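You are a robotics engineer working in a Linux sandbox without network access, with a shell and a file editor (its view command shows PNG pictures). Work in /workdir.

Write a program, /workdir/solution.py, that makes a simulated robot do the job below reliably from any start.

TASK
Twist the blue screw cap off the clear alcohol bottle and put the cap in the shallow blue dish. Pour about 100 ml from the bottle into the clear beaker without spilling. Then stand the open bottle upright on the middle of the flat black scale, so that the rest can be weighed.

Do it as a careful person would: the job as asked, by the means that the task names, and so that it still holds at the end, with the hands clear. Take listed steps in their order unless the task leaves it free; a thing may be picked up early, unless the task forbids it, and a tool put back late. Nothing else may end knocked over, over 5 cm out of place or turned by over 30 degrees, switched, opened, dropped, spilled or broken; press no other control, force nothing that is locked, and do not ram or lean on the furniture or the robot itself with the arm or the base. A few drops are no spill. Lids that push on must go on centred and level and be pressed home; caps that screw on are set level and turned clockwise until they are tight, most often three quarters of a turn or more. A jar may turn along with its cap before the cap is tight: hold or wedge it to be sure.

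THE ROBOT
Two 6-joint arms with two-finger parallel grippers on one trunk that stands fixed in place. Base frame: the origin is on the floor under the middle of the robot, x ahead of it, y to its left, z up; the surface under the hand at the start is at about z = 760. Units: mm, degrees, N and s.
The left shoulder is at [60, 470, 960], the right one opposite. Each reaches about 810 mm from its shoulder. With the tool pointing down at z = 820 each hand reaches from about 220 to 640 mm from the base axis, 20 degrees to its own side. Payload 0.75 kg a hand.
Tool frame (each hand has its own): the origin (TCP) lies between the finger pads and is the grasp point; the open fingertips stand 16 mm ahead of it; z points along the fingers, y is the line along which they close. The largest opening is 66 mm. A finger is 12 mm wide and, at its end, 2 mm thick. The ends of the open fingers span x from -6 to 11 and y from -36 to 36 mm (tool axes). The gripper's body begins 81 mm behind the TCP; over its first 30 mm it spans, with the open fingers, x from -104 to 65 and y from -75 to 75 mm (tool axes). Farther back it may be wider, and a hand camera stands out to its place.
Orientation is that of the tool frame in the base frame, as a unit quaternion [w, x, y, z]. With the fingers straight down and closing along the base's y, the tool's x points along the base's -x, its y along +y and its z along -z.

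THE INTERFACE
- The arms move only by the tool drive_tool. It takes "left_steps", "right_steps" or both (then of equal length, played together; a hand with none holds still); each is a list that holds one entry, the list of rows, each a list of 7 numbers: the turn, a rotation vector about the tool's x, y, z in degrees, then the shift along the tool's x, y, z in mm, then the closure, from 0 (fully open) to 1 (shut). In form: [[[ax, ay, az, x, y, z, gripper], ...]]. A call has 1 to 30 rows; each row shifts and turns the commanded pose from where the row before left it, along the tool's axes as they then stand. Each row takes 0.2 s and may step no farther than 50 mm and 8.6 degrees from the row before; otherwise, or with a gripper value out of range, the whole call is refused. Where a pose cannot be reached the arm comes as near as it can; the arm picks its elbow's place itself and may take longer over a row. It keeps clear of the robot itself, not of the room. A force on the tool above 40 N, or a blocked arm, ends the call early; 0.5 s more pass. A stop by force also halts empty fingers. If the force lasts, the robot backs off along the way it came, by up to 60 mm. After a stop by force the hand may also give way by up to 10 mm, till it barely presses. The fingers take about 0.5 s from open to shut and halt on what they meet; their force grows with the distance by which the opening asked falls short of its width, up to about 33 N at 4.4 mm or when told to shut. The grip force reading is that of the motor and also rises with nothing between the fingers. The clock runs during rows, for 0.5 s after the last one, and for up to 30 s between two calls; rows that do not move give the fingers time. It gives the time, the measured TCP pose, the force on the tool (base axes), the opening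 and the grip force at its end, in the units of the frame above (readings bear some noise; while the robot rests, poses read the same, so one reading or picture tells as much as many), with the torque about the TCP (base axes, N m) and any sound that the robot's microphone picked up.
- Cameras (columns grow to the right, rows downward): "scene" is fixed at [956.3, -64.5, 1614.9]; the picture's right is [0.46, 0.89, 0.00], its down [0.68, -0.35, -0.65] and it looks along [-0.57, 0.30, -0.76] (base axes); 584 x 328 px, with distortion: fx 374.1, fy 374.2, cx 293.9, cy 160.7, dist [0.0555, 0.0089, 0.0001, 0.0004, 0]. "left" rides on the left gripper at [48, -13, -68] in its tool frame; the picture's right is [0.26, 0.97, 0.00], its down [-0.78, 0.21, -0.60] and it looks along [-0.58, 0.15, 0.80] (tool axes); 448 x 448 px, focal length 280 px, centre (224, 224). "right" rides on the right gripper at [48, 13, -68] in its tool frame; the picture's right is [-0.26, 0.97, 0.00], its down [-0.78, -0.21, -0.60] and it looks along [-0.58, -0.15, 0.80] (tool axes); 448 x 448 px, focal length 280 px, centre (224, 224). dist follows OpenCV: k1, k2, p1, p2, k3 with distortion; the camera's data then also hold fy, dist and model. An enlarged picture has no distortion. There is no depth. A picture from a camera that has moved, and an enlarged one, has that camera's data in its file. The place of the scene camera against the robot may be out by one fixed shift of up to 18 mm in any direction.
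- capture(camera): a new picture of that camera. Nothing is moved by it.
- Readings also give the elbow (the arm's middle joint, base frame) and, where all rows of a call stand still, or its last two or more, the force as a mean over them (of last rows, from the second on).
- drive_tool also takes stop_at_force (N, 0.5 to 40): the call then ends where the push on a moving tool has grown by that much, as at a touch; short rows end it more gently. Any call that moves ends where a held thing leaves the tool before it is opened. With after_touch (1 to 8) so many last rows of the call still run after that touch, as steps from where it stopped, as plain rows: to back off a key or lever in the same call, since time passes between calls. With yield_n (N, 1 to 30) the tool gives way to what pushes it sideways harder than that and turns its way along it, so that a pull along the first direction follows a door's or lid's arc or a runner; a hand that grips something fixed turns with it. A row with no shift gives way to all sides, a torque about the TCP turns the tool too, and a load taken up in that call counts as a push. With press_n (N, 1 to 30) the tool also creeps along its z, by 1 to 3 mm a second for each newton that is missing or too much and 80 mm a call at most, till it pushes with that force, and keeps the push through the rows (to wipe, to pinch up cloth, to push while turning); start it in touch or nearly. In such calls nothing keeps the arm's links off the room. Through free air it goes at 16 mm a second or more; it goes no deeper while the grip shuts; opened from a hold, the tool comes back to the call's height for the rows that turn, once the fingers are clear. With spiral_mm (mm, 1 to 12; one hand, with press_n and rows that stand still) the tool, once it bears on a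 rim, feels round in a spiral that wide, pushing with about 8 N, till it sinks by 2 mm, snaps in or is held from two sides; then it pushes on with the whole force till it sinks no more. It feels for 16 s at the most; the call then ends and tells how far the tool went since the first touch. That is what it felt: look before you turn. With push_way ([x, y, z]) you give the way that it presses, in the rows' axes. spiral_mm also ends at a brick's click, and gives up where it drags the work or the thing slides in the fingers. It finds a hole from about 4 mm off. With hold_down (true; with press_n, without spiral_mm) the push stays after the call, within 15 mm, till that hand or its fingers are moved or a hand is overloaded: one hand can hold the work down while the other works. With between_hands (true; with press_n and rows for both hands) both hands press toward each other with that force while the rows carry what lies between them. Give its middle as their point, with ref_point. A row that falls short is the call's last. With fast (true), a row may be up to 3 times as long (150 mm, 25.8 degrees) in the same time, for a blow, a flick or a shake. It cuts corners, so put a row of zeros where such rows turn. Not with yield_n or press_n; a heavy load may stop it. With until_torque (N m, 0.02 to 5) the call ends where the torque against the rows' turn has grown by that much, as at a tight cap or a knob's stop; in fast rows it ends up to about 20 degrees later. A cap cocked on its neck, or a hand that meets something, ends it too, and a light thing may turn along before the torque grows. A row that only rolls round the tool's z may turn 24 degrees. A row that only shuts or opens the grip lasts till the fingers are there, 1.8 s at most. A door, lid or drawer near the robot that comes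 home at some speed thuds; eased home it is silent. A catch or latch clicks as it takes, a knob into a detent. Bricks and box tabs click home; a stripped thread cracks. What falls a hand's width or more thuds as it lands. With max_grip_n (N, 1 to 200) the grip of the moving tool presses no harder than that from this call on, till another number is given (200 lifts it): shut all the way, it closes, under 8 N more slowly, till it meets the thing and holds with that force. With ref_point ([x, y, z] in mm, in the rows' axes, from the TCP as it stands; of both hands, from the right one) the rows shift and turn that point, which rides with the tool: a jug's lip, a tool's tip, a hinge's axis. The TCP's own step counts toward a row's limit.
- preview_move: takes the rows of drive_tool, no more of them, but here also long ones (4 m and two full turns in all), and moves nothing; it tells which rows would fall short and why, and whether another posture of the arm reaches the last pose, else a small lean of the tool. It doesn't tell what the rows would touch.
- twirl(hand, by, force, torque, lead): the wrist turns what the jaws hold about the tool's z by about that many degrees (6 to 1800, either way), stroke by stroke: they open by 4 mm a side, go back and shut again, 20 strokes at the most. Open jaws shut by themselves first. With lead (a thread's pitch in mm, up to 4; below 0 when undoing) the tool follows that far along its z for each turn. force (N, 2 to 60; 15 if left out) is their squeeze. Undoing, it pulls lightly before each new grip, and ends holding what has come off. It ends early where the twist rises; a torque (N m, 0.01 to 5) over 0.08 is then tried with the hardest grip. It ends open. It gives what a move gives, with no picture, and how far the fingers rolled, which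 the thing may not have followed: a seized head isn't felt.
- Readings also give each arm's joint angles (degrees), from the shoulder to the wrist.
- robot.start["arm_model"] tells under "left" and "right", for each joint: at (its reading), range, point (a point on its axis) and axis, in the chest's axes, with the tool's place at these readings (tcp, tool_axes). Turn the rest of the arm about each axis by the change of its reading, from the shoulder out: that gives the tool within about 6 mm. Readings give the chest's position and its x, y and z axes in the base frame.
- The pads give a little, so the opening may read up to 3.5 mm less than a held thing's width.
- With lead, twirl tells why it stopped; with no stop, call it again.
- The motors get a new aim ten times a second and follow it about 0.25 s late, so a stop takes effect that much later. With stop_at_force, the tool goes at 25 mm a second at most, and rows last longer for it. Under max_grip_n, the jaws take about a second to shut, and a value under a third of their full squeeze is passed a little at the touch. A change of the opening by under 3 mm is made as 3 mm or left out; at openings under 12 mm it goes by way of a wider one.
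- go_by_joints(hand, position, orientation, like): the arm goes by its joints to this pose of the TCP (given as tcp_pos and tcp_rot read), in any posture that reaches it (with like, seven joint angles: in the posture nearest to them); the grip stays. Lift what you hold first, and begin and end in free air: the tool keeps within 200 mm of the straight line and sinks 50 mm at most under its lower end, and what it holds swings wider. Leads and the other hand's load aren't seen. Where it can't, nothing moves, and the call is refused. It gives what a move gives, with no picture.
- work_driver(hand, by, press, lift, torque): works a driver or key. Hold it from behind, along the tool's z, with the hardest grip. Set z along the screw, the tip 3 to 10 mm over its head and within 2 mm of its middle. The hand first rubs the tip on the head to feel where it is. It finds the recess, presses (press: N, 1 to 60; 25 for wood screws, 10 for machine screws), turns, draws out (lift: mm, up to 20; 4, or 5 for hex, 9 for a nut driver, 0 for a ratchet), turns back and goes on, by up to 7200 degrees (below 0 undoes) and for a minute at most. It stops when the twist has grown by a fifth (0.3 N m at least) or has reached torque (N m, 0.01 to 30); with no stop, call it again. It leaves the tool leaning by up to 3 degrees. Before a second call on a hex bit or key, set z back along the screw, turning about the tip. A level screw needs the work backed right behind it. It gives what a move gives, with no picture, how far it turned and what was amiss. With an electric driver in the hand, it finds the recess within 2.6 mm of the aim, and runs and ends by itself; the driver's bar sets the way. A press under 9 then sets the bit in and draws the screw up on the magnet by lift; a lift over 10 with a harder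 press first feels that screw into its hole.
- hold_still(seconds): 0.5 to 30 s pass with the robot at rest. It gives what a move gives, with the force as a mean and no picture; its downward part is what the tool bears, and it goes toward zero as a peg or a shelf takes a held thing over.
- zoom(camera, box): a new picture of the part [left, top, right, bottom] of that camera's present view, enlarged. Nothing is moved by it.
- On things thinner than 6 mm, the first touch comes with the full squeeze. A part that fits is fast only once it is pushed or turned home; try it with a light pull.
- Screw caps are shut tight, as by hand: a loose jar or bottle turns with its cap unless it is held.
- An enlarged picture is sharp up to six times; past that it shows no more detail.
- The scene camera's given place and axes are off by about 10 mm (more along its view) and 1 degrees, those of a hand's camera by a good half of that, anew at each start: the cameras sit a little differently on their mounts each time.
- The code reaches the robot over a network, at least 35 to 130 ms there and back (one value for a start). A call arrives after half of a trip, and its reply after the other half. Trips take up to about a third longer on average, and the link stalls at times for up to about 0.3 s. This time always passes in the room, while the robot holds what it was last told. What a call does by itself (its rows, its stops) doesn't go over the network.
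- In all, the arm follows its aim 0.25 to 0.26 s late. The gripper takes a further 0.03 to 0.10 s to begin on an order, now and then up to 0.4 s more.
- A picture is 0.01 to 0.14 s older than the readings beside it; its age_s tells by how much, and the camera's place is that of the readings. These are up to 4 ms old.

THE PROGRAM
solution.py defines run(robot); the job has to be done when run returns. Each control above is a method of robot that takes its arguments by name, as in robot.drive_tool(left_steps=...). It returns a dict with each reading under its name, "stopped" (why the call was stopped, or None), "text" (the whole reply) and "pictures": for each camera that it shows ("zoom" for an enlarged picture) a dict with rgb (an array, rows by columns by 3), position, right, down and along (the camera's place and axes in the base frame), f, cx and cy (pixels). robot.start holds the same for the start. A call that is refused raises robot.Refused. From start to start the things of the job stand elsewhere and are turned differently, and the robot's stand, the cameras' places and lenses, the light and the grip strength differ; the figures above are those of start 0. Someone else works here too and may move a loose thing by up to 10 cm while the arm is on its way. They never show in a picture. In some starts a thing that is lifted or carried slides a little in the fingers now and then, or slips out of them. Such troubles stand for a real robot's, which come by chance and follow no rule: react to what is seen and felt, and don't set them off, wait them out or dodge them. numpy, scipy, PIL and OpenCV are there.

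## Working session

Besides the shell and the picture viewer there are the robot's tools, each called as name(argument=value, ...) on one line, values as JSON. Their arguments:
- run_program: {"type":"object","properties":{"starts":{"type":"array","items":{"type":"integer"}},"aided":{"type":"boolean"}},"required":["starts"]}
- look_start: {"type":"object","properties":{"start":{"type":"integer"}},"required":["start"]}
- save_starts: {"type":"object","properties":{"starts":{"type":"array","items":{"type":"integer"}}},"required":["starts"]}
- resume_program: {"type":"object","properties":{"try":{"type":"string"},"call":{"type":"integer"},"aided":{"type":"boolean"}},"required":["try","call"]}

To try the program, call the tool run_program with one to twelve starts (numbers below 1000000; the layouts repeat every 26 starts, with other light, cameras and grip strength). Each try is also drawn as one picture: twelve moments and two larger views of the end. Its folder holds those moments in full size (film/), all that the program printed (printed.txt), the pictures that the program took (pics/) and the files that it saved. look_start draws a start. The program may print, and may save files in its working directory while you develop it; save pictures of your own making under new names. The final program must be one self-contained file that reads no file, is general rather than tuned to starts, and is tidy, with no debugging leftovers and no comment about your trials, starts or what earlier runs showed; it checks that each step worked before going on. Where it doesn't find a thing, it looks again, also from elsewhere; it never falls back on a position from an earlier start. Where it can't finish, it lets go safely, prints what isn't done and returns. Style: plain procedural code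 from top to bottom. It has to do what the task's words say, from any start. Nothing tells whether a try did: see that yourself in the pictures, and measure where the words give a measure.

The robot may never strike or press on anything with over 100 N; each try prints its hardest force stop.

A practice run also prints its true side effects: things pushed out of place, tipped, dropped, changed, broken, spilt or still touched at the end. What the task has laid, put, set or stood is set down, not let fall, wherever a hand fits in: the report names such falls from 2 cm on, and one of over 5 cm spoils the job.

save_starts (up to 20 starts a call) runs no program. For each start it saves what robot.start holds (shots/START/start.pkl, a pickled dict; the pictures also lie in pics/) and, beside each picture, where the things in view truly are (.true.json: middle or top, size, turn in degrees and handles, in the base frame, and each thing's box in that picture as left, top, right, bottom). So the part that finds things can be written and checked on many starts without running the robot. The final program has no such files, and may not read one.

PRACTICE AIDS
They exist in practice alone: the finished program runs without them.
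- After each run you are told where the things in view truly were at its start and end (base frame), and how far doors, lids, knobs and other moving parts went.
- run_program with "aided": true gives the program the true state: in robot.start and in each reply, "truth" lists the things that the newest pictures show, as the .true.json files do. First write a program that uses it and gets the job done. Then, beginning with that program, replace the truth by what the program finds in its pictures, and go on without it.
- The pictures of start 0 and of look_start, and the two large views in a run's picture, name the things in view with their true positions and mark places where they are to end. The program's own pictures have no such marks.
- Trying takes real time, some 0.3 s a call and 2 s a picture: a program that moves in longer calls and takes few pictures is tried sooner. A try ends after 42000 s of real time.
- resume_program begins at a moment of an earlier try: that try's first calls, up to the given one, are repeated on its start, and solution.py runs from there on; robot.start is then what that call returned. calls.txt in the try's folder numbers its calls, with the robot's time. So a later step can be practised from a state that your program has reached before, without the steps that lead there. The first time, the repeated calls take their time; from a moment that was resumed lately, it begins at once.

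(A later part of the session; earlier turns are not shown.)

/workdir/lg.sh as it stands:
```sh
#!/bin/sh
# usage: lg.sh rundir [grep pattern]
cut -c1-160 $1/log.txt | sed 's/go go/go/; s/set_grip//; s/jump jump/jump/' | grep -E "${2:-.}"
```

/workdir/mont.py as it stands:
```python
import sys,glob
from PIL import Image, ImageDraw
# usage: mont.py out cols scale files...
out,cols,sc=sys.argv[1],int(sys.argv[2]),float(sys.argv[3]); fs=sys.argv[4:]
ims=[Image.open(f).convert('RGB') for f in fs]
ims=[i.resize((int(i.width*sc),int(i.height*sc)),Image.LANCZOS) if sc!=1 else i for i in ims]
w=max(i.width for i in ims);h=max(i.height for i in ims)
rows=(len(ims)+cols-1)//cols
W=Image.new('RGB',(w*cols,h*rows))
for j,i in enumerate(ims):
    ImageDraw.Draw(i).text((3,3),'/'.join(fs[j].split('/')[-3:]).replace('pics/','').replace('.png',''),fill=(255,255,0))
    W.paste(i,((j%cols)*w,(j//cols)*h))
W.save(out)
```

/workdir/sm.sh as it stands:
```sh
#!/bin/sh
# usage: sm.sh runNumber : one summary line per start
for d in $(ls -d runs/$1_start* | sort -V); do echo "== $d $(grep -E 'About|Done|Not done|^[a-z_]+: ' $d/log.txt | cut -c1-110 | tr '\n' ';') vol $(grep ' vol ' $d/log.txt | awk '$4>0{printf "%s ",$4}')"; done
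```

run_program(starts=[113,114,115,116,117,118,119,120,121,122,123,124], aided=true)

```text
start 113: the program ran to its end; ended at 252 s after 210 calls; force stops 0; side effects: none; picture: runs/041_start113/film.png
truly, at the start (base frame, mm): alcohol bottle middle [535.0, 191.0, 854.0], turned -16.0 degrees; spare dish top [604.0, 20.0, 764.0], turned -90.0 degrees; lab beaker middle [584.0, -118.0, 807.0], turned -90.0 degrees; bench scale pan top [427.0, -70.0, 778.0], turned -90.0 degrees; bench scale tare button middle [323.0, -125.0, 779.0], slid to -0.0 (shut 0.0, open 2.0); bench scale middle [409.0, -70.0, 769.0], turned -90.0 degrees; lid middle [535.0, 190.0, 944.0], turned -16.0 degrees; lens cleaning brush middle [500.0, -225.0, 776.0], turned 2.0 degrees; test button middle [430.0, 285.0, 828.0], slid to -0.0 (shut 0.0, open 4.0); grease pump middle [701.0, -80.0, 938.0], slid to -0.0 (shut 0.0, open 13.0); spare blue dish middle [604.0, 20.0, 772.0], turned -90.0 degrees
truly, at the end (base frame, mm): alcohol bottle middle [428.0, -69.0, 872.0], turned -61.0 degrees; spare dish top [604.0, 20.0, 764.0], turned -90.0 degrees; lab beaker middle [584.0, -118.0, 807.0], turned -90.0 degrees; bench scale pan top [427.0, -70.0, 778.0], turned -90.0 degrees; greased lens barrel middle [452.0, -464.0, 872.0], turned -128.0 degrees; greased lens barrel middle [442.0, -420.0, 872.0], turned -136.0 degrees; greased lens barrel middle [462.0, -508.0, 872.0], turned -8.0 degrees; top blister tray middle [412.0, -496.0, 862.0], turned -77.0 degrees; greased lens barrel middle [497.0, -454.0, 872.0], turned -67.0 degrees; greased lens barrel middle [487.0, -410.0, 872.0], turned 155.0 degrees; greased lens barrel middle [472.0, -552.0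, 872.0], turned -137.0 degrees; greased lens barrel middle [507.0, -498.0, 872.0], turned -133.0 degrees; stacked blister tray middle [412.0, -496.0, 842.0], turned -77.0 degrees; greased lens barrel middle [517.0, -542.0, 872.0], turned 8.0 degrees; stacked blister tray middle [412.0, -496.0, 822.0], turned -77.0 degrees; tester power switch middle [430.0, 400.0, 825.0], turned to 0.0 degrees (shut 0.0, open 24.0)
truly, parts that move: bench scale tare button slides from 0 (shut) to 2 (open) mm: -0 at the start, -0 to -0 on the way, -0 at the end; test button slides from 0 (shut) to 4 (open) mm: -0 at the start, -0 to -0 on the way, -0 at the end; grease pump slides from 0 (shut) to 13 (open) mm: -0 at the start, -0 to -0 on the way, -0 at the end; tester hood turns from 0 (shut) to 100 (open) degrees: -0 at the start, -0 to -0 on the way, -0 at the end; tester power switch turns from 0 (shut) to 24 (open) degrees: 0 at the start, 0 to 0 on the way, 0 at the end; alcohol pump slides from 0 (shut) to 13 (open) mm: -0 at the start, -0 to -0 on the way, -0 at the end; count button slides from 0 (shut) to 6 (open) mm: -0 at the start, -0 to -0 on the way, -0 at the end; zero button slides from 0 (shut) to 4 (open) mm: -0 at the start, -0 to -0 on the way, -0 at the end

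start 114: the program ran to its end; ended at 237 s after 190 calls; force stops 0; side effects: none; picture: runs/041_start114/film.png
truly, at the start (base frame, mm): alcohol bottle middle [348.0, 111.0, 854.0], turned -62.0 degrees; spare dish top [553.0, 20.0, 764.0], turned -90.0 degrees; lab beaker middle [531.0, -111.0, 807.0], turned 8.0 degrees; bench scale pan top [376.0, -70.0, 778.0], turned -90.0 degrees; lid middle [348.0, 111.0, 943.0], turned -62.0 degrees; count button middle [253.0, 148.0, 810.0], slid to -0.0 (shut 0.0, open 6.0); zero button middle [253.0, 108.0, 808.0], slid to -0.0 (shut 0.0, open 4.0); test button middle [430.0, 285.0, 828.0], slid to -0.0 (shut 0.0, open 4.0); bench scale tare button middle [272.0, -125.0, 779.0], slid to -0.0 (shut 0.0, open 2.0); bench scale middle [358.0, -70.0, 769.0], turned -90.0 degrees; tester hood middle [536.0, 340.0, 862.0], turned to -0.0 degrees (shut 0.0, open 100.0); tester power switch middle [430.0, 400.0, 825.0], turned to 0.0 degrees (shut 0.0, open 24.0); spare blue dish middle [553.0, 20.0, 772.0], turned -90.0 degrees; lens cleaning brush middle [500.0, -225.0, 776.0], turned 2.0 degrees; alcohol pump middle [704.0, 80.0, 918.0], slid to -0.0 (shut 0.0, open 13.0); grease pump middle [701.0, -80.0, 938.0], slid to -0.0 (shut 0.0, open 13.0)
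truly, at the end (base frame, mm): alcohol bottle middle [379.0, -70.0, 872.0], turned -84.0 degrees; spare dish top [553.0, 20.0, 764.0], turned -90.0 degrees; lab beaker middle [531.0, -111.0, 807.0], turned 8.0 degrees; tester power switch middle [430.0, 400.0, 825.0], turned to 0.0 degrees (shut 0.0, open 24.0); tester hood middle [536.0, 340.0, 862.0], turned to -0.0 degrees (shut 0.0, open 100.0); test button middle [430.0, 285.0, 828.0], slid to -0.0 (shut 0.0, open 4.0); lens cleaning brush middle [500.0, -225.0, 776.0], turned 2.0 degrees
truly, parts that move: count button slides from 0 (shut) to 6 (open) mm: -0 at the start, -0 to -0 on the way, -0 at the end; zero button slides from 0 (shut) to 4 (open) mm: -0 at the start, -0 to -0 on the way, -0 at the end; test button slides from 0 (shut) to 4 (open) mm: -0 at the start, -0 to -0 on the way, -0 at the end; bench scale tare button slides from 0 (shut) to 2 (open) mm: -0 at the start, -0 to -0 on the way, -0 at the end; tester hood turns from 0 (shut) to 100 (open) degrees: -0 at the start, -0 to -0 on the way, -0 at the end; tester power switch turns from 0 (shut) to 24 (open) degrees: 0 at the start, 0 to 0 on the way, 0 at the end; alcohol pump slides from 0 (shut) to 13 (open) mm: -0 at the start, -0 to -0 on the way, -0 at the end; grease pump slides from 0 (shut) to 13 (open) mm: -0 at the start, -0 to -0 on the way, -0 at the end

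start 115: the program ran to its end; ended at 219 s after 181 calls; force stops 0; side effects: none; picture: runs/041_start115/film.png
truly, at the start (base frame, mm): alcohol bottle middle [355.0, 129.0, 854.0], turned -15.0 degrees; spare dish top [591.0, 20.0, 764.0], turned -90.0 degrees; lab beaker middle [571.0, -118.0, 807.0], turned -90.0 degrees; bench scale pan top [414.0, -70.0, 778.0], turned -90.0 degrees; lid middle [355.0, 129.0, 943.0], turned -15.0 degrees; zero button middle [253.0, 108.0, 808.0], slid to -0.0 (shut 0.0, open 4.0); bench scale tare button middle [310.0, -125.0, 779.0], slid to -0.0 (shut 0.0, open 2.0); test button middle [430.0, 285.0, 828.0], slid to -0.0 (shut 0.0, open 4.0); bench scale middle [396.0, -70.0, 769.0], turned -90.0 degrees; tester hood middle [536.0, 340.0, 862.0], turned to -0.0 degrees (shut 0.0, open 100.0); tester power switch middle [430.0, 400.0, 825.0], turned to 0.0 degrees (shut 0.0, open 24.0); lens cleaning brush middle [500.0, -225.0, 776.0], turned 2.0 degrees; alcohol pump middle [704.0, 80.0, 918.0], slid to -0.0 (shut 0.0, open 13.0); greased lens barrel middle [442.0, -420.0, 872.0], turned -136.0 degrees; spare blue dish middle [591.0, 20.0, 772.0], turned -90.0 degrees; greased lens barrel middle [487.0, -410.0, 872.0], turned 154.0 degrees
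truly, at the end (base frame, mm): alcohol bottle middle [418.0, -70.0, 872.0], turned -35.0 degrees; spare dish top [591.0, 20.0, 764.0], turned -90.0 degrees; lab beaker middle [571.0, -118.0, 807.0], turned -90.0 degrees; greased lens barrel middle [452.0, -464.0, 872.0], turned -128.0 degrees; greased lens barrel middle [442.0, -420.0, 872.0], turned -136.0 degrees; greased lens barrel middle [462.0, -508.0, 872.0], turned -8.0 degrees; top blister tray middle [412.0, -497.0, 862.0], turned -77.0 degrees; greased lens barrel middle [497.0, -454.0, 872.0], turned -67.0 degrees; greased lens barrel middle [487.0, -410.0, 872.0], turned 154.0 degrees; greased lens barrel middle [472.0, -552.0, 872.0], turned -137.0 degrees; greased lens barrel middle [507.0, -498.0, 872.0], turned -133.0 degrees; stacked blister tray middle [412.0, -497.0, 842.0], turned -77.0 degrees; greased lens barrel middle [517.0, -542.0, 872.0], turned 8.0 degrees; stacked blister tray middle [412.0, -497.0, 822.0], turned -77.0 degrees; tester power switch middle [430.0, 400.0, 825.0], turned to 0.0 degrees (shut 0.0, open 24.0); stacked blister tray middle [412.0, -497.0, 802.0], turned -77.0 degrees
truly, parts that move: zero button slides from 0 (shut) to 4 (open) mm: -0 at the start, -0 to -0 on the way, -0 at the end; bench scale tare button slides from 0 (shut) to 2 (open) mm: -0 at the start, -0 to -0 on the way, -0 at the end; test button slides from 0 (shut) to 4 (open) mm: -0 at the start, -0 to -0 on the way, -0 at the end; tester hood turns from 0 (shut) to 100 (open) degrees: -0 at the start, -0 to -0 on the way, -0 at the end; tester power switch turns from 0 (shut) to 24 (open) degrees: 0 at the start, 0 to 0 on the way, 0 at the end; alcohol pump slides from 0 (shut) to 13 (open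) mm: -0 at the start, -0 to -0 on the way, -0 at the end; count button slides from 0 (shut) to 6 (open) mm: -0 at the start, -0 to -0 on the way, -0 at the end; grease pump slides from 0 (shut) to 13 (open) mm: -0 at the start, -0 to -0 on the way, -0 at the end

start 116: the program ran to its end; ended at 251 s after 191 calls; force stops 0; side effects: none; picture: runs/041_start116/film.png
truly, at the start (base frame, mm): alcohol bottle middle [405.0, 62.0, 854.0], turned 135.0 degrees; spare dish top [596.0, -80.0, 764.0], turned -90.0 degrees; lab beaker middle [576.0, -218.0, 807.0], turned -90.0 degrees; bench scale pan top [419.0, -170.0, 778.0], turned -90.0 degrees; lid middle [405.0, 62.0, 943.0], turned 135.0 degrees; count button middle [253.0, 48.0, 810.0], slid to -0.0 (shut 0.0, open 6.0); zero button middle [253.0, 8.0, 808.0], slid to -0.0 (shut 0.0, open 4.0); bench scale tare button middle [315.0, -225.0, 779.0], slid to -0.0 (shut 0.0, open 2.0); test button middle [430.0, 185.0, 828.0], slid to -0.0 (shut 0.0, open 4.0); bench scale middle [401.0, -170.0, 769.0], turned -90.0 degrees; tester power switch middle [430.0, 300.0, 825.0], turned to 0.0 degrees (shut 0.0, open 24.0); tester hood middle [536.0, 240.0, 862.0], turned to -0.0 degrees (shut 0.0, open 100.0); lens cleaning brush middle [500.0, -325.0, 776.0], turned 2.0 degrees; grease pump middle [701.0, -180.0, 938.0], slid to -0.0 (shut 0.0, open 13.0); spare blue dish middle [596.0, -80.0, 772.0], turned -90.0 degrees; greased lens barrel middle [442.0, -520.0, 872.0], turned -136.0 degrees
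truly, at the end (base frame, mm): alcohol bottle middle [423.0, -170.0, 872.0], turned 100.0 degrees; spare dish top [585.0, -77.0, 764.0], turned -95.0 degrees; lab beaker middle [576.0, -218.0, 807.0], turned -90.0 degrees; bench scale pan top [419.0, -170.0, 778.0], turned -90.0 degrees; greased lens barrel middle [442.0, -520.0, 872.0], turned -136.0 degrees; greased lens barrel middle [487.0, -510.0, 872.0], turned 154.0 degrees; greased lens barrel middle [452.0, -564.0, 872.0], turned -128.0 degrees; greased lens barrel middle [497.0, -554.0, 872.0], turned -67.0 degrees; top blister tray middle [412.0, -597.0, 862.0], turned -77.0 degrees; greased lens barrel middle [462.0, -608.0, 872.0], turned -8.0 degrees; greased lens barrel middle [507.0, -598.0, 872.0], turned -133.0 degrees; stacked blister tray middle [412.0, -597.0, 842.0], turned -77.0 degrees; greased lens barrel middle [472.0, -652.0, 872.0], turned -137.0 degrees; greased lens barrel middle [517.0, -642.0, 872.0], turned 8.0 degrees; stacked blister tray middle [412.0, -597.0, 822.0], turned -77.0 degrees; tester power switch middle [430.0, 300.0, 825.0], turned to 0.0 degrees (shut 0.0, open 24.0)
truly, parts that move: count button slides from 0 (shut) to 6 (open) mm: -0 at the start, -0 to -0 on the way, -0 at the end; zero button slides from 0 (shut) to 4 (open) mm: -0 at the start, -0 to -0 on the way, -0 at the end; bench scale tare button slides from 0 (shut) to 2 (open) mm: -0 at the start, -0 to -0 on the way, -0 at the end; test button slides from 0 (shut) to 4 (open) mm: -0 at the start, -0 to -0 on the way, -0 at the end; tester power switch turns from 0 (shut) to 24 (open) degrees: 0 at the start, 0 to 0 on the way, 0 at the end; tester hood turns from 0 (shut) to 100 (open) degrees: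 -0 at the start, -0 to -0 on the way, -0 at the end; grease pump slides from 0 (shut) to 13 (open) mm: -0 at the start, -0 to -0 on the way, -0 at the end; alcohol pump slides from 0 (shut) to 13 (open) mm: -0 at the start, -0 to -0 on the way, -0 at the end

start 117: the program ran to its end; ended at 227 s after 196 calls; force stops 0; side effects: none; picture: runs/041_start117/film.png
truly, at the start (base frame, mm): alcohol bottle middle [493.0, 85.0, 854.0], turned -166.0 degrees; spare dish top [561.0, -49.0, 764.0], turned -90.0 degrees; lab beaker middle [581.0, -183.0, 807.0], turned -159.0 degrees; bench scale pan top [353.0, -120.0, 778.0], turned -90.0 degrees; bench scale tare button middle [249.0, -175.0, 779.0], slid to -0.0 (shut 0.0, open 2.0); bench scale middle [335.0, -120.0, 769.0], turned -90.0 degrees; lid middle [493.0, 85.0, 943.0], turned -166.0 degrees; count button middle [303.0, 98.0, 810.0], slid to -0.0 (shut 0.0, open 6.0); greased lens barrel middle [492.0, -470.0, 872.0], turned -136.0 degrees; lens cleaning brush middle [550.0, -275.0, 776.0], turned 2.0 degrees; greased lens barrel middle [537.0, -460.0, 872.0], turned 154.0 degrees; spare blue dish middle [561.0, -49.0, 772.0], turned -90.0 degrees
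truly, at the end (base frame, mm): alcohol bottle middle [354.0, -119.0, 872.0], turned 161.0 degrees; spare dish top [561.0, -49.0, 764.0], turned -90.0 degrees; lab beaker middle [581.0, -183.0, 807.0], turned -159.0 degrees; greased lens barrel middle [492.0, -470.0, 872.0], turned -136.0 degrees; greased lens barrel middle [502.0, -514.0, 872.0], turned -128.0 degrees; top blister tray middle [462.0, -547.0, 862.0], turned -77.0 degrees; greased lens barrel middle [537.0, -460.0, 872.0], turned 154.0 degrees; greased lens barrel middle [512.0, -558.0, 872.0], turned -8.0 degrees; greased lens barrel middle [547.0, -504.0, 872.0], turned -67.0 degrees; stacked blister tray middle [462.0, -547.0, 842.0], turned -77.0 degrees; greased lens barrel middle [557.0, -548.0, 872.0], turned -133.0 degrees; greased lens barrel middle [522.0, -602.0, 872.0], turned -137.0 degrees; stacked blister tray middle [462.0, -547.0, 822.0], turned -77.0 degrees; greased lens barrel middle [567.0, -592.0, 872.0], turned 8.0 degrees; stacked blister tray middle [462.0, -547.0, 802.0], turned -77.0 degrees; tester power switch middle [480.0, 350.0, 825.0], turned to 0.0 degrees (shut 0.0, open 24.0)
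truly, parts that move: bench scale tare button slides from 0 (shut) to 2 (open) mm: -0 at the start, -0 to -0 on the way, -0 at the end; count button slides from 0 (shut) to 6 (open) mm: -0 at the start, -0 to -0 on the way, -0 at the end; test button slides from 0 (shut) to 4 (open) mm: -0 at the start, -0 to -0 on the way, -0 at the end; zero button slides from 0 (shut) to 4 (open) mm: -0 at the start, -0 to -0 on the way, -0 at the end; tester hood turns from 0 (shut) to 100 (open) degrees: -0 at the start, -0 to -0 on the way, -0 at the end; alcohol pump slides from 0 (shut) to 13 (open) mm: -0 at the start, -0 to -0 on the way, -0 at the end; tester power switch turns from 0 (shut) to 24 (open) degrees: 0 at the start, 0 to 0 on the way, 0 at the end; grease pump slides from 0 (shut) to 13 (open) mm: -0 at the start, -0 to -0 on the way, -0 at the end

start 118: the program ran to its end; ended at 236 s after 186 calls; force stops 0; side effects: none; picture: runs/041_start118/film.png
truly, at the start (base frame, mm): alcohol bottle middle [322.0, 240.0, 854.0], turned -8.0 degrees; spare dish top [520.0, 103.0, 764.0], turned -90.0 degrees; lab beaker middle [527.0, -71.0, 807.0], turned 5.0 degrees; bench scale pan top [343.0, 13.0, 778.0], turned -90.0 degrees; lid middle [322.0, 240.0, 943.0], turned -8.0 degrees; test button middle [430.0, 335.0, 828.0], slid to -0.0 (shut 0.0, open 4.0); count button middle [253.0, 198.0, 810.0], slid to -0.0 (shut 0.0, open 6.0); zero button middle [253.0, 158.0, 808.0], slid to -0.0 (shut 0.0, open 4.0); bench scale tare button middle [239.0, -42.0, 779.0], slid to -0.0 (shut 0.0, open 2.0); bench scale middle [325.0, 13.0, 769.0], turned -90.0 degrees; tester hood middle [536.0, 390.0, 862.0], turned to -0.0 degrees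 (shut 0.0, open 100.0); tester power switch middle [430.0, 450.0, 825.0], turned to 0.0 degrees (shut 0.0, open 24.0); spare blue dish middle [520.0, 103.0, 772.0], turned -90.0 degrees; lens cleaning brush middle [500.0, -175.0, 776.0], turned 2.0 degrees; alcohol pump middle [704.0, 130.0, 918.0], slid to -0.0 (shut 0.0, open 13.0); grease pump middle [701.0, -30.0, 938.0], slid to -0.0 (shut 0.0, open 13.0)
truly, at the end (base frame, mm): alcohol bottle middle [345.0, 13.0, 872.0], turned -36.0 degrees; spare dish top [520.0, 103.0, 764.0], turned -90.0 degrees; lab beaker middle [527.0, -71.0, 807.0], turned 5.0 degrees; greased lens barrel middle [462.0, -458.0, 872.0], turned -8.0 degrees; greased lens barrel middle [452.0, -414.0, 872.0], turned -128.0 degrees; top blister tray middle [412.0, -446.0, 862.0], turned -77.0 degrees; greased lens barrel middle [472.0, -502.0, 872.0], turned -137.0 degrees; greased lens barrel middle [442.0, -370.0, 872.0], turned -136.0 degrees; greased lens barrel middle [507.0, -448.0, 872.0], turned -133.0 degrees; greased lens barrel middle [497.0, -404.0, 872.0], turned -67.0 degrees; greased lens barrel middle [517.0, -492.0, 872.0], turned 8.0 degrees; stacked blister tray middle [412.0, -446.0, 842.0], turned -77.0 degrees; greased lens barrel middle [487.0, -360.0, 872.0], turned 155.0 degrees; tester power switch middle [430.0, 450.0, 825.0], turned to 0.0 degrees (shut 0.0, open 24.0); tester hood middle [536.0, 390.0, 862.0], turned to -0.0 degrees (shut 0.0, open 100.0); stacked blister tray middle [412.0, -446.0, 822.0], turned -77.0 degrees
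truly, parts that move: test button slides from 0 (shut) to 4 (open) mm: -0 at the start, -0 to -0 on the way, -0 at the end; count button slides from 0 (shut) to 6 (open) mm: -0 at the start, -0 to -0 on the way, -0 at the end; zero button slides from 0 (shut) to 4 (open) mm: -0 at the start, -0 to -0 on the way, -0 at the end; bench scale tare button slides from 0 (shut) to 2 (open) mm: -0 at the start, -0 to -0 on the way, -0 at the end; tester hood turns from 0 (shut) to 100 (open) degrees: -0 at the start, -0 to -0 on the way, -0 at the end; tester power switch turns from 0 (shut) to 24 (open) degrees: 0 at the start, 0 to 0 on the way, 0 at the end; alcohol pump slides from 0 (shut) to 13 (open) mm: -0 at the start, -0 to -0 on the way, -0 at the end; grease pump slides from 0 (shut) to 13 (open) mm: -0 at the start, -0 to -0 on the way, -0 at the end

start 119: the program ran to its end; ended at 229 s after 193 calls; force stops 0; side effects: none; picture: runs/041_start119/film.png
truly, at the start (base frame, mm): alcohol bottle middle [318.0, 120.0, 854.0], turned 16.0 degrees; spare dish top [543.0, 20.0, 764.0], turned -90.0 degrees; lab beaker middle [532.0, -133.0, 807.0], turned -61.0 degrees; bench scale pan top [366.0, -70.0, 778.0], turned -90.0 degrees; lid middle [318.0, 120.0, 943.0], turned 16.0 degrees; bench scale tare button middle [262.0, -125.0, 779.0], slid to -0.0 (shut 0.0, open 2.0); bench scale middle [348.0, -70.0, 769.0], turned -90.0 degrees; count button middle [253.0, 148.0, 810.0], slid to -0.0 (shut 0.0, open 6.0); zero button middle [253.0, 108.0, 808.0], slid to -0.0 (shut 0.0, open 4.0); test button middle [430.0, 285.0, 828.0], slid to -0.0 (shut 0.0, open 4.0); lens cleaning brush middle [500.0, -225.0, 776.0], turned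 2.0 degrees; spare blue dish middle [543.0, 20.0, 772.0], turned -90.0 degrees; tester hood middle [536.0, 340.0, 862.0], turned to -0.0 degrees (shut 0.0, open 100.0); tester power switch middle [430.0, 400.0, 825.0], turned to 0.0 degrees (shut 0.0, open 24.0); grease pump middle [701.0, -80.0, 938.0], slid to -0.0 (shut 0.0, open 13.0)
truly, at the end (base frame, mm): alcohol bottle middle [368.0, -70.0, 872.0], turned 0.0 degrees; spare dish top [543.0, 20.0, 764.0], turned -90.0 degrees; lab beaker middle [532.0, -133.0, 807.0], turned -61.0 degrees; top blister tray middle [412.0, -497.0, 862.0], turned -77.0 degrees; tester power switch middle [430.0, 400.0, 825.0], turned to 0.0 degrees (shut 0.0, open 24.0); tester hood middle [536.0, 340.0, 862.0], turned to -0.0 degrees (shut 0.0, open 100.0); test button middle [430.0, 285.0, 828.0], slid to -0.0 (shut 0.0, open 4.0); lens cleaning brush middle [500.0, -225.0, 776.0], turned 2.0 degrees
truly, parts that move: bench scale tare button slides from 0 (shut) to 2 (open) mm: -0 at the start, -0 to -0 on the way, -0 at the end; count button slides from 0 (shut) to 6 (open) mm: -0 at the start, -0 to -0 on the way, -0 at the end; zero button slides from 0 (shut) to 4 (open) mm: -0 at the start, -0 to -0 on the way, -0 at the end; test button slides from 0 (shut) to 4 (open) mm: -0 at the start, -0 to -0 on the way, -0 at the end; tester hood turns from 0 (shut) to 100 (open) degrees: -0 at the start, -0 to -0 on the way, -0 at the end; tester power switch turns from 0 (shut) to 24 (open) degrees: 0 at the start, 0 to 0 on the way, 0 at the end; grease pump slides from 0 (shut) to 13 (open) mm: -0 at the start, -0 to -0 on the way, -0 at the end; alcohol pump slides from 0 (shut) to 13 (open) mm: -0 at the start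, -0 to -0 on the way, -0 at the end

start 120: the program ran to its end; ended at 220 s after 187 calls; force stops 0; side effects: none; picture: runs/041_start120/film.png
truly, at the start (base frame, mm): alcohol bottle middle [352.0, 199.0, 854.0], turned -14.0 degrees; spare dish top [572.0, 20.0, 764.0], turned -90.0 degrees; lab beaker middle [552.0, -118.0, 807.0], turned -90.0 degrees; bench scale pan top [395.0, -70.0, 778.0], turned -90.0 degrees; lid middle [352.0, 199.0, 943.0], turned -14.0 degrees; test button middle [430.0, 285.0, 828.0], slid to -0.0 (shut 0.0, open 4.0); count button middle [253.0, 148.0, 810.0], slid to -0.0 (shut 0.0, open 6.0); tester hood middle [536.0, 340.0, 862.0], turned to -0.0 degrees (shut 0.0, open 100.0); bench scale tare button middle [291.0, -125.0, 779.0], slid to -0.0 (shut 0.0, open 2.0); bench scale middle [377.0, -70.0, 769.0], turned -90.0 degrees; tester power switch middle [430.0, 400.0, 825.0], turned to 0.0 degrees (shut 0.0, open 24.0); alcohol pump middle [704.0, 80.0, 918.0], slid to -0.0 (shut 0.0, open 13.0); lens cleaning brush middle [500.0, -225.0, 776.0], turned 2.0 degrees; spare blue dish middle [572.0, 20.0, 772.0], turned -90.0 degrees; grease pump middle [701.0, -80.0, 938.0], slid to -0.0 (shut 0.0, open 13.0); greased lens barrel middle [442.0, -420.0, 872.0], turned -136.0 degrees
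truly, at the end (base frame, mm): alcohol bottle middle [399.0, -70.0, 872.0], turned -48.0 degrees; spare dish top [572.0, 19.0, 764.0], turned -91.0 degrees; lab beaker middle [552.0, -118.0, 807.0], turned -90.0 degrees; greased lens barrel middle [452.0, -464.0, 872.0], turned -128.0 degrees; greased lens barrel middle [442.0, -420.0, 872.0], turned -136.0 degrees; greased lens barrel middle [462.0, -508.0, 872.0], turned -8.0 degrees; top blister tray middle [412.0, -497.0, 862.0], turned -77.0 degrees; greased lens barrel middle [497.0, -454.0, 872.0], turned -67.0 degrees; greased lens barrel middle [487.0, -410.0, 872.0], turned 154.0 degrees; greased lens barrel middle [472.0, -552.0, 872.0], turned -137.0 degrees; greased lens barrel middle [507.0, -498.0, 872.0], turned -133.0 degrees; stacked blister tray middle [412.0, -497.0, 842.0], turned -77.0 degrees; greased lens barrel middle [517.0, -542.0, 872.0], turned 8.0 degrees; stacked blister tray middle [412.0, -497.0, 822.0], turned -77.0 degrees; tester power switch middle [430.0, 400.0, 825.0], turned to 0.0 degrees (shut 0.0, open 24.0); tester hood middle [536.0, 340.0, 862.0], turned to -0.0 degrees (shut 0.0, open 100.0)
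truly, parts that move: test button slides from 0 (shut) to 4 (open) mm: -0 at the start, -0 to -0 on the way, -0 at the end; count button slides from 0 (shut) to 6 (open) mm: -0 at the start, -0 to -0 on the way, -0 at the end; tester hood turns from 0 (shut) to 100 (open) degrees: -0 at the start, -0 to -0 on the way, -0 at the end; bench scale tare button slides from 0 (shut) to 2 (open) mm: -0 at the start, -0 to -0 on the way, -0 at the end; tester power switch turns from 0 (shut) to 24 (open) degrees: 0 at the start, 0 to 0 on the way, 0 at the end; alcohol pump slides from 0 (shut) to 13 (open) mm: -0 at the start, -0 to -0 on the way, -0 at the end; grease pump slides from 0 (shut) to 13 (open) mm: -0 at the start, -0 to -0 on the way, -0 at the end; zero button slides from 0 (shut) to 4 (open) mm: -0 at the start, -0 to -0 on the way, -0 at the end

start 121: the program ran to its end; ended at 220 s after 185 calls; force stops 0; side effects: none; picture: runs/041_start121/film.png
truly, at the start (base frame, mm): alcohol bottle middle [335.0, 106.0, 854.0], turned 125.0 degrees; spare dish top [514.0, 113.0, 764.0], turned 135.0 degrees; lab beaker middle [529.0, -118.0, 807.0], turned -90.0 degrees; bench scale pan top [372.0, -70.0, 778.0], turned -90.0 degrees; lid middle [335.0, 106.0, 943.0], turned 125.0 degrees; test button middle [430.0, 285.0, 828.0], slid to -0.0 (shut 0.0, open 4.0); bench scale tare button middle [268.0, -125.0, 779.0], slid to -0.0 (shut 0.0, open 2.0); bench scale middle [354.0, -70.0, 769.0], turned -90.0 degrees; spare blue dish middle [514.0, 113.0, 772.0], turned 135.0 degrees; tester hood middle [536.0, 340.0, 862.0], turned to -0.0 degrees (shut 0.0, open 100.0); tester power switch middle [430.0, 400.0, 825.0],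 turned to 0.0 degrees (shut 0.0, open 24.0); alcohol pump middle [704.0, 80.0, 918.0], slid to -0.0 (shut 0.0, open 13.0); lens cleaning brush middle [500.0, -225.0, 776.0], turned 2.0 degrees; greased lens barrel middle [442.0, -420.0, 872.0], turned -136.0 degrees
truly, at the end (base frame, mm): alcohol bottle middle [378.0, -68.0, 872.0], turned 106.0 degrees; spare dish top [514.0, 113.0, 764.0], turned 135.0 degrees; lab beaker middle [529.0, -118.0, 807.0], turned -90.0 degrees; greased lens barrel middle [452.0, -464.0, 872.0], turned -128.0 degrees; greased lens barrel middle [442.0, -420.0, 872.0], turned -136.0 degrees; greased lens barrel middle [462.0, -508.0, 872.0], turned -8.0 degrees; top blister tray middle [412.0, -497.0, 862.0], turned -77.0 degrees; greased lens barrel middle [497.0, -454.0, 872.0], turned -67.0 degrees; greased lens barrel middle [487.0, -410.0, 872.0], turned 154.0 degrees; greased lens barrel middle [472.0, -552.0, 872.0], turned -137.0 degrees; greased lens barrel middle [507.0, -498.0, 872.0], turned -133.0 degrees; stacked blister tray middle [412.0, -497.0, 842.0], turned -77.0 degrees; greased lens barrel middle [517.0, -542.0, 872.0], turned 8.0 degrees; stacked blister tray middle [412.0, -497.0, 822.0], turned -77.0 degrees; tester power switch middle [430.0, 400.0, 825.0], turned to 0.0 degrees (shut 0.0, open 24.0); tester hood middle [536.0, 340.0, 862.0], turned to -0.0 degrees (shut 0.0, open 100.0)
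truly, parts that move: test button slides from 0 (shut) to 4 (open) mm: -0 at the start, -0 to -0 on the way, -0 at the end; bench scale tare button slides from 0 (shut) to 2 (open) mm: -0 at the start, -0 to -0 on the way, -0 at the end; tester hood turns from 0 (shut) to 100 (open) degrees: -0 at the start, -0 to -0 on the way, -0 at the end; tester power switch turns from 0 (shut) to 24 (open) degrees: 0 at the start, 0 to 0 on the way, 0 at the end; alcohol pump slides from 0 (shut) to 13 (open) mm: -0 at the start, -0 to -0 on the way, -0 at the end; zero button slides from 0 (shut) to 4 (open) mm: -0 at the start, -0 to -0 on the way, -0 at the end; count button slides from 0 (shut) to 6 (open) mm: -0 at the start, -0 to -0 on the way, -0 at the end; grease pump slides from 0 (shut) to 13 (open) mm: -0 at the start, -0 to -0 on the way, -0 at the end

start 122: the program ran to its end; ended at 364 s after 273 calls; force stops 0; side effects: none; picture: runs/041_start122/film.png
truly, at the start (base frame, mm): alcohol bottle middle [366.0, 131.0, 854.0], turned -38.0 degrees; spare dish top [575.0, 88.0, 764.0], turned 95.0 degrees; lab beaker middle [568.0, -54.0, 807.0], turned -1.0 degrees; bench scale pan top [363.0, -20.0, 778.0], turned -90.0 degrees; lid middle [366.0, 131.0, 943.0], turned -38.0 degrees; count button middle [303.0, 198.0, 810.0], slid to -0.0 (shut 0.0, open 6.0); zero button middle [303.0, 158.0, 808.0], slid to -0.0 (shut 0.0, open 4.0); bench scale tare button middle [259.0, -75.0, 779.0], slid to -0.0 (shut 0.0, open 2.0); bench scale middle [345.0, -20.0, 769.0], turned -90.0 degrees; test button middle [480.0, 335.0, 828.0], slid to -0.0 (shut 0.0, open 4.0); tester power switch middle [480.0, 450.0, 825.0], turned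 to 0.0 degrees (shut 0.0, open 24.0); tester hood middle [586.0, 390.0, 862.0], turned to -0.0 degrees (shut 0.0, open 100.0); spare blue dish middle [575.0, 88.0, 772.0], turned 95.0 degrees; lens cleaning brush middle [550.0, -175.0, 776.0], turned 2.0 degrees; greased lens barrel middle [492.0, -370.0, 872.0], turned -136.0 degrees
truly, at the end (base frame, mm): alcohol bottle middle [370.0, -17.0, 872.0], turned -54.0 degrees; spare dish top [575.0, 88.0, 764.0], turned 95.0 degrees; lab beaker middle [568.0, -54.0, 807.0], turned -1.0 degrees; top blister tray middle [462.0, -447.0, 862.0], turned -77.0 degrees; greased lens barrel middle [512.0, -458.0, 872.0], turned -8.0 degrees; greased lens barrel middle [502.0, -414.0, 872.0], turned -128.0 degrees; greased lens barrel middle [522.0, -502.0, 872.0], turned -137.0 degrees; count button middle [303.0, 198.0, 810.0], slid to -0.0 (shut 0.0, open 6.0); lid middle [567.0, 86.0, 772.0], turned -64.0 degrees; greased lens barrel middle [492.0, -370.0, 872.0], turned -136.0 degrees; stacked blister tray middle [462.0, -447.0, 842.0], turned -77.0 degrees; spare blue dish middle [575.0, 88.0, 772.0], turned 95.0 degrees; greased lens barrel middle [557.0, -448.0, 872.0], turned -133.0 degrees; greased lens barrel middle [547.0, -404.0, 872.0], turned -67.0 degrees; greased lens barrel middle [567.0, -492.0, 872.0], turned 8.0 degrees; greased lens barrel middle [537.0, -360.0, 872.0], turned 154.0 degrees
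truly, parts that move: count button slides from 0 (shut) to 6 (open) mm: -0 at the start, -0 to -0 on the way, -0 at the end; zero button slides from 0 (shut) to 4 (open) mm: -0 at the start, -0 to -0 on the way, -0 at the end; bench scale tare button slides from 0 (shut) to 2 (open) mm: -0 at the start, -0 to -0 on the way, -0 at the end; test button slides from 0 (shut) to 4 (open) mm: -0 at the start, -0 to -0 on the way, -0 at the end; tester power switch turns from 0 (shut) to 24 (open) degrees: 0 at the start, 0 to 0 on the way, 0 at the end; tester hood turns from 0 (shut) to 100 (open) degrees: -0 at the start, -0 to -0 on the way, -0 at the end; alcohol pump slides from 0 (shut) to 13 (open) mm: -0 at the start, -0 to -0 on the way, -0 at the end; grease pump slides from 0 (shut) to 13 (open) mm: -0 at the start, -0 to -0 on the way, -0 at the end
MISHAP survey 54
MISHAP survey 90
MISHAP survey 126
MISHAP pour 226
MISHAP pour 236
MISHAP pour 246
MISHAP pour 256

start 123: the program ran to its end; ended at 225 s after 179 calls; force stops 0; side effects: none; picture: runs/041_start123/film.png
truly, at the start (base frame, mm): alcohol bottle middle [402.0, 31.0, 854.0], turned 41.0 degrees; spare dish top [616.0, -80.0, 764.0], turned -90.0 degrees; lab beaker middle [596.0, -218.0, 807.0], turned -90.0 degrees; bench scale pan top [439.0, -170.0, 778.0], turned -90.0 degrees; lid middle [402.0, 31.0, 943.0], turned 41.0 degrees; count button middle [253.0, 48.0, 810.0], slid to -0.0 (shut 0.0, open 6.0); zero button middle [253.0, 8.0, 808.0], slid to -0.0 (shut 0.0, open 4.0); test button middle [430.0, 185.0, 828.0], slid to -0.0 (shut 0.0, open 4.0); bench scale tare button middle [335.0, -225.0, 779.0], slid to -0.0 (shut 0.0, open 2.0); bench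 scale middle [421.0, -170.0, 769.0], turned -90.0 degrees; lens cleaning brush middle [500.0, -325.0, 776.0], turned 2.0 degrees; tester hood middle [536.0, 240.0, 862.0], turned to -0.0 degrees (shut 0.0, open 100.0); greased lens barrel middle [442.0, -520.0, 872.0], turned -136.0 degrees; greased lens barrel middle [487.0, -510.0, 872.0], turned 154.0 degrees; grease pump middle [701.0, -180.0, 938.0], slid to -0.0 (shut 0.0, open 13.0); greased lens barrel middle [452.0, -564.0, 872.0], turned -128.0 degrees
truly, at the end (base frame, mm): alcohol bottle middle [440.0, -169.0, 872.0], turned 13.0 degrees; spare dish top [602.0, -76.0, 764.0], turned -90.0 degrees; lab beaker middle [596.0, -218.0, 807.0], turned -90.0 degrees; greased lens barrel middle [442.0, -520.0, 872.0], turned -136.0 degrees; greased lens barrel middle [487.0, -510.0, 872.0], turned 154.0 degrees; greased lens barrel middle [452.0, -564.0, 872.0], turned -128.0 degrees; greased lens barrel middle [497.0, -554.0, 872.0], turned -67.0 degrees; top blister tray middle [412.0, -597.0, 862.0], turned -77.0 degrees; greased lens barrel middle [462.0, -608.0, 872.0], turned -8.0 degrees; greased lens barrel middle [507.0, -598.0, 872.0], turned -133.0 degrees; stacked blister tray middle [412.0, -597.0, 842.0], turned -77.0 degrees; greased lens barrel middle [472.0, -652.0, 872.0], turned -137.0 degrees; greased lens barrel middle [517.0, -642.0, 872.0], turned 8.0 degrees; stacked blister tray middle [412.0, -597.0, 822.0], turned -77.0 degrees; stacked blister tray middle [412.0, -597.0, 802.0], turned -77.0 degrees; stacked blister tray middle [412.0, -597.0, 782.0], turned -77.0 degrees
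truly, parts that move: count button slides from 0 (shut) to 6 (open) mm: -0 at the start, -0 to -0 on the way, -0 at the end; zero button slides from 0 (shut) to 4 (open) mm: -0 at the start, -0 to -0 on the way, -0 at the end; test button slides from 0 (shut) to 4 (open) mm: -0 at the start, -0 to -0 on the way, -0 at the end; bench scale tare button slides from 0 (shut) to 2 (open) mm: -0 at the start, -0 to -0 on the way, -0 at the end; tester hood turns from 0 (shut) to 100 (open) degrees: -0 at the start, -0 to -0 on the way, -0 at the end; grease pump slides from 0 (shut) to 13 (open) mm: -0 at the start, -0 to -0 on the way, -0 at the end; alcohol pump slides from 0 (shut) to 13 (open) mm: -0 at the start, -0 to -0 on the way, -0 at the end

start 124: the program ran to its end; ended at 234 s after 190 calls; force stops 0; side effects: none; picture: runs/041_start124/film.png
truly, at the start (base frame, mm): alcohol bottle middle [332.0, 96.0, 854.0], turned -71.0 degrees; spare dish top [522.0, 48.0, 764.0], turned 49.0 degrees; lab beaker middle [512.0, -98.0, 807.0], turned -100.0 degrees; bench scale pan top [310.0, -70.0, 778.0], turned -90.0 degrees; lid middle [332.0, 96.0, 943.0], turned -71.0 degrees; greased lens barrel middle [452.0, -464.0, 872.0], turned -128.0 degrees; greased lens barrel middle [442.0, -420.0, 872.0], turned -136.0 degrees; greased lens barrel middle [462.0, -508.0, 872.0], turned -8.0 degrees; top blister tray middle [412.0, -496.0, 862.0], turned -77.0 degrees; greased lens barrel middle [497.0, -454.0, 872.0], turned -67.0 degrees; greased lens barrel middle [487.0, -410.0, 872.0], turned 155.0 degrees; greased lens barrel middle [472.0, -552.0, 872.0], turned -137.0 degrees; greased lens barrel middle [507.0, -498.0,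 872.0], turned -133.0 degrees; stacked blister tray middle [412.0, -496.0, 842.0], turned -77.0 degrees; greased lens barrel middle [517.0, -542.0, 872.0], turned 8.0 degrees; stacked blister tray middle [412.0, -496.0, 822.0], turned -77.0 degrees
truly, at the end (base frame, mm): alcohol bottle middle [311.0, -72.0, 872.0], turned -82.0 degrees; spare dish top [522.0, 48.0, 764.0], turned 49.0 degrees; lab beaker middle [512.0, -98.0, 807.0], turned -100.0 degrees; bench scale pan top [310.0, -70.0, 778.0], turned -90.0 degrees; greased lens barrel middle [452.0, -464.0, 872.0], turned -128.0 degrees; greased lens barrel middle [442.0, -420.0, 872.0], turned -136.0 degrees; greased lens barrel middle [462.0, -508.0, 872.0], turned -8.0 degrees; top blister tray middle [412.0, -496.0, 862.0], turned -77.0 degrees; greased lens barrel middle [497.0, -454.0, 872.0], turned -67.0 degrees; greased lens barrel middle [487.0, -410.0, 872.0], turned 155.0 degrees; greased lens barrel middle [472.0, -552.0, 872.0], turned -137.0 degrees; greased lens barrel middle [507.0, -498.0, 872.0], turned -133.0 degrees; stacked blister tray middle [412.0, -496.0, 842.0], turned -77.0 degrees; greased lens barrel middle [517.0, -542.0, 872.0], turned 8.0 degrees; stacked blister tray middle [412.0, -496.0, 822.0], turned -77.0 degrees; tester hood middle [536.0, 340.0, 862.0], turned to -0.0 degrees (shut 0.0, open 100.0)
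truly, parts that move: tester power switch turns from 0 (shut) to 24 (open) degrees: 0 at the start, 0 to 0 on the way, 0 at the end; tester hood turns from 0 (shut) to 100 (open) degrees: -0 at the start, -0 to -0 on the way, -0 at the end; test button slides from 0 (shut) to 4 (open) mm: -0 at the start, -0 to -0 on the way, -0 at the end; count button slides from 0 (shut) to 6 (open) mm: -0 at the start, -0 to -0 on the way, -0 at the end; zero button slides from 0 (shut) to 4 (open) mm: -0 at the start, -0 to -0 on the way, -0 at the end; bench scale tare button slides from 0 (shut) to 2 (open) mm: -0 at the start, -0 to -0 on the way, -0 at the end; alcohol pump slides from 0 (shut) to 13 (open) mm: -0 at the start, -0 to -0 on the way, -0 at the end; grease pump slides from 0 (shut) to 13 (open) mm: -0 at the start, -0 to -0 on the way, -0 at the end
```

```bash
cd /workdir; ./sm.sh 041; ./lg.sh runs/041_start122 ' see |STEP|: ' | cut -c1-110 | awk 'NR<22 || /STEP|: /' ; ./lg.sh runs/041_start122 | sed -n '/STEP pour/,$p' | grep ' see ' | head -20
```

```text
== runs/041_start113 About 102 ml are in the beaker.;Done.; vol 28 39 46 61 67 69 90 104 102 
== runs/041_start114 About 101 ml are in the beaker.;Done.; vol 13 21 39 62 58 71 72 78 94 101 
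== runs/041_start115 About 101 ml are in the beaker.;Done.; vol 39 54 58 62 72 78 89 105 101 
== runs/041_start116 About 91 ml are in the beaker.;Done.; vol 33 36 46 56 69 78 91 96 91 
== runs/041_start117 About 108 ml are in the beaker.;Done.; vol 20 28 47 32 35 54 61 57 64 71 90 108 108 
== runs/041_start118 About 94 ml are in the beaker.;Done.; vol 38 46 50 69 80 91 100 94 
== runs/041_start119 About 100 ml are in the beaker.;Done.; vol 18 25 31 35 42 58 71 75 86 97 100 
== runs/041_start120 About 90 ml are in the beaker.;Done.; vol 25 43 51 62 57 69 76 94 90 
== runs/041_start121 About 94 ml are in the beaker.;Done.; vol 16 38 36 40 18 53 71 86 96 94 
== runs/041_start122 survey: the scale is not to be seen;survey: the scale is not to be seen;survey: the scale is not to be seen;pour: a thing is no longer where it was seen;pour: a thing is no longer where it was seen;pour: a thing is no longer where it was seen;pour: a thing is no longer where it was seen;Not done: pour 100 ml into the beaker; stand the bottle on the scale; vol 
== runs/041_start123 About 102 ml are in the beaker.;Done.; vol 68 60 64 73 86 101 102 
== runs/041_start124 About 108 ml are in the beaker.;Done.; vol 25 24 28 39 51 65 65 76 87 104 108 
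STEP survey
#2 see 1 calibrate finger m=1.00 pos=[ 411 -473 1126] d=[ 8.1 -4.1  2.4] lean=[50.   0.2]
#4 see 2 calibrate finger m=1.00 pos=[ 405  472 1122] d=[ 2.2  3.5 -0.4] lean=[49.8 -0.2]
#10 see 3 find bottle m=0.93 pos=[363 150 760] d=[ -7.1 -49.7   0.3] lean=[-0.1 -0.4]
#12 see 4 find bottle m=0.92 pos=[346 106 774] d=[-16.3 -44.4  13.7] lean=[3.3 5.6]
#14 see 5 find bottle m=0.93 pos=[343 108 769] d=[-3.7  2.1 -4.3] lean=[3.7 5.2]
#15 see 6 find dish m=1.00 pos=[575  95 783] d=[ 4.9 95.3 23.4] lean=[ 0.  -0.3]
#19 see 7 find dish m=1.00 pos=[570 104 763] d=[ -0.5 -95.7   2.8] lean=[-0.1 -0.4]
#22 see 8 find dish m=1.00 pos=[559  68 780] d=[-10.3 -36.6  20.4] lean=[2.5 5.8]
#23 see 9 find beaker m=0.87 pos=[558 -32 745] d=[-11.9 -31.9 -15.2] lean=[-0.2 -0.4]
#28 see 10 find beaker m=0.73 pos=[374 140 786] d=[  3.9 -59.7  25.8] lean=[-0.2  0. ]
#30 see 11 find beaker m=0.81 pos=[552 -75 776] d=[-10.2 -39.3  16. ] lean=[2.9 5.9]
#32 see 12 find scale m=0.83 pos=[338   2 756] d=[-32.2   2.5  -4.4] lean=[ 0.  -0.1]
#38 see 13 find scale m=0.51 pos=[375 -74 731] d=[ 34.5 -75.5 -29.5] lean=[ 1.2 -1. ]
#40 see 14 find scale m=0.55 pos=[382 -81 707] d=[  7.8  -7.1 -24. ] lean=[3.1 3.2]
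#42 see 15 find scale m=0.37 pos=[449 -73 747] d=[-121.3  -72.8  -13.3] lean=[-0.7 -2. ]
#44 see 16 find scale m=0.62 pos=[375 -77 731] d=[  5.1 -76.5 -28.7] lean=[ 1.4 -0.6]
#46 see 17 find scale m=0.44 pos=[375 -74 718] d=[ -0.6   2.1 -13. ] lean=[2.  0.6]
#48 see 18 find scale m=0.28 pos=[ 597 -309  777] d=[  27.4 -108.7   16.9] lean=[ 1.2 -0.5]
#50 see 19 find scale m=0.27 pos=[465 -68 781] d=[ 94.7 132.1  21.3] lean=[-0.   0.2]
#52 see 20 find scale m=0.19 pos=[619 213 746] d=[ 48.9  13.1 -14.2] lean=[1.  1.1]
survey: the scale is not to be seen
STEP back_off
STEP survey
survey: the scale is not to be seen
STEP back_off
STEP survey
survey: the scale is not to be seen
STEP back_off
STEP survey
STEP take_by_cap
STEP hand_over
STEP unscrew
STEP place_cap
STEP pour
pour: a thing is no longer where it was seen
STEP back_off
STEP pour
pour: a thing is no longer where it was seen
STEP back_off
STEP pour
pour: a thing is no longer where it was seen
STEP back_off
STEP pour
pour: a thing is no longer where it was seen
STEP back_off
STEP let_go
Not done: pour 100 ml into the beaker; stand the bottle on the scale
#224 see 72 find beaker m=0.89 pos=[550 -73 774] d=[-0.2  0.  -0.1] lean=[3.1 5.6]
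#226 see 73 see_beaker beaker m=0.24 pos=[537 -87 757] d=[-13.3 -14.3 -17.3] lean=[3.  5.2]
#234 see 74 find beaker m=0.82 pos=[550 -72 775] d=[0.  0.7 0.8] lean=[3.  5.7]
#236 see 75 see_beaker beaker m=0.24 pos=[551 -55 773] d=[ 0.6 17.  -1.2] lean=[1.7 4.3]
#244 see 76 find beaker m=0.84 pos=[548 -70 778] d=[-2.4  2.   3.4] lean=[2.9 6.2]
#246 see 77 see_beaker beaker m=0.23 pos=[538 -80 761] d=[ -9.5  -9.8 -17.2] lean=[2.4 4.9]
#254 see 78 find beaker m=0.77 pos=[550 -72 774] d=[ 2.6 -1.9 -3.7] lean=[3.  5.6]
#256 see 79 see_beaker beaker m=0.24 pos=[532 -73 763] d=[-18.3  -0.6 -11.7] lean=[3.6 4.5]
```

```bash
cd /workdir/runs/041_start122; python3 ../../mont.py /tmp/m.png 4 0.8 fit_13_* fit_14_* fit_16_* fit_17_* fit_72_* fit_73_* fit_75_* fit_79_*; cd /workdir; ./lg.sh runs/041_start122 | sed -n '/STEP pour/,$p' | head -8; ./lg.sh runs/041_start122 | grep -E '^#(3[6-9]|4[0-6]) '
```

```text
STEP pour
STATE 222_pour 222
#223 jump look_from_above t=295 l [ 438   62 1055] miss=[ 0  3 -8] 1.2 F=[-17  17 -10] w=66.0 alco[367 -11 905]/1 lid[567  86 772]/0
#224 see 72 find beaker m=0.89 pos=[550 -73 774] d=[-0.2  0.  -0.1] lean=[3.1 5.6]
#225 go watch t=298 l [473  66 957] miss=[1 1 0] 0.4 F=[ 3 -2  1] w=66.0 alco[367 -11 906]/1 lid[567  86 772]/0
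#226 see 73 see_beaker beaker m=0.24 pos=[537 -87 757] d=[-13.3 -14.3 -17.3] lean=[3.  5.2]
pour: a thing is no longer where it was seen
MISHAP
#37 jump look_from_above t=35 l [ 263  145 1044] miss=[  3  -2 -12] 2.0 F=[ 11 -12   5] w=66.0 alco[366 131 854]/0 lid[366 131 943]/0
#38 see 13 find scale m=0.51 pos=[375 -74 731] d=[ 34.5 -75.5 -29.5] lean=[ 1.2 -1. ]
#39 jump look_from_above t=38 l [ 285   93 1050] miss=[-1  3 -6] 0.8 F=[-8 14 -8] w=66.0 alco[366 131 854]/0 lid[366 131 943]/0
#40 see 14 find scale m=0.55 pos=[382 -81 707] d=[  7.8  -7.1 -24. ] lean=[3.1 3.2]
#41 jump look_from_above t=40 l [ 449  116 1048] miss=[-3  0 -8] 1.1 F=[-18  13  -8] w=66.0 alco[366 131 854]/0 lid[366 131 943]/0
#42 see 15 find scale m=0.37 pos=[449 -73 747] d=[-121.3  -72.8  -13.3] lean=[-0.7 -2. ]
#43 jump look_from_above t=43 l [ 286  140 1043] miss=[  3  -2 -13] 2.2 F=[ 12 -12   5] w=66.0 alco[366 131 854]/0 lid[366 131 943]/0
#44 see 16 find scale m=0.62 pos=[375 -77 731] d=[  5.1 -76.5 -28.7] lean=[ 1.4 -0.6]
#45 jump look_from_above t=46 l [ 286   91 1050] miss=[-1  4 -6] 0.7 F=[-9 14 -8] w=66.0 alco[366 131 854]/0 lid[366 131 943]/0
#46 see 17 find scale m=0.44 pos=[375 -74 718] d=[ -0.6   2.1 -13. ] lean=[2.  0.6]
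```

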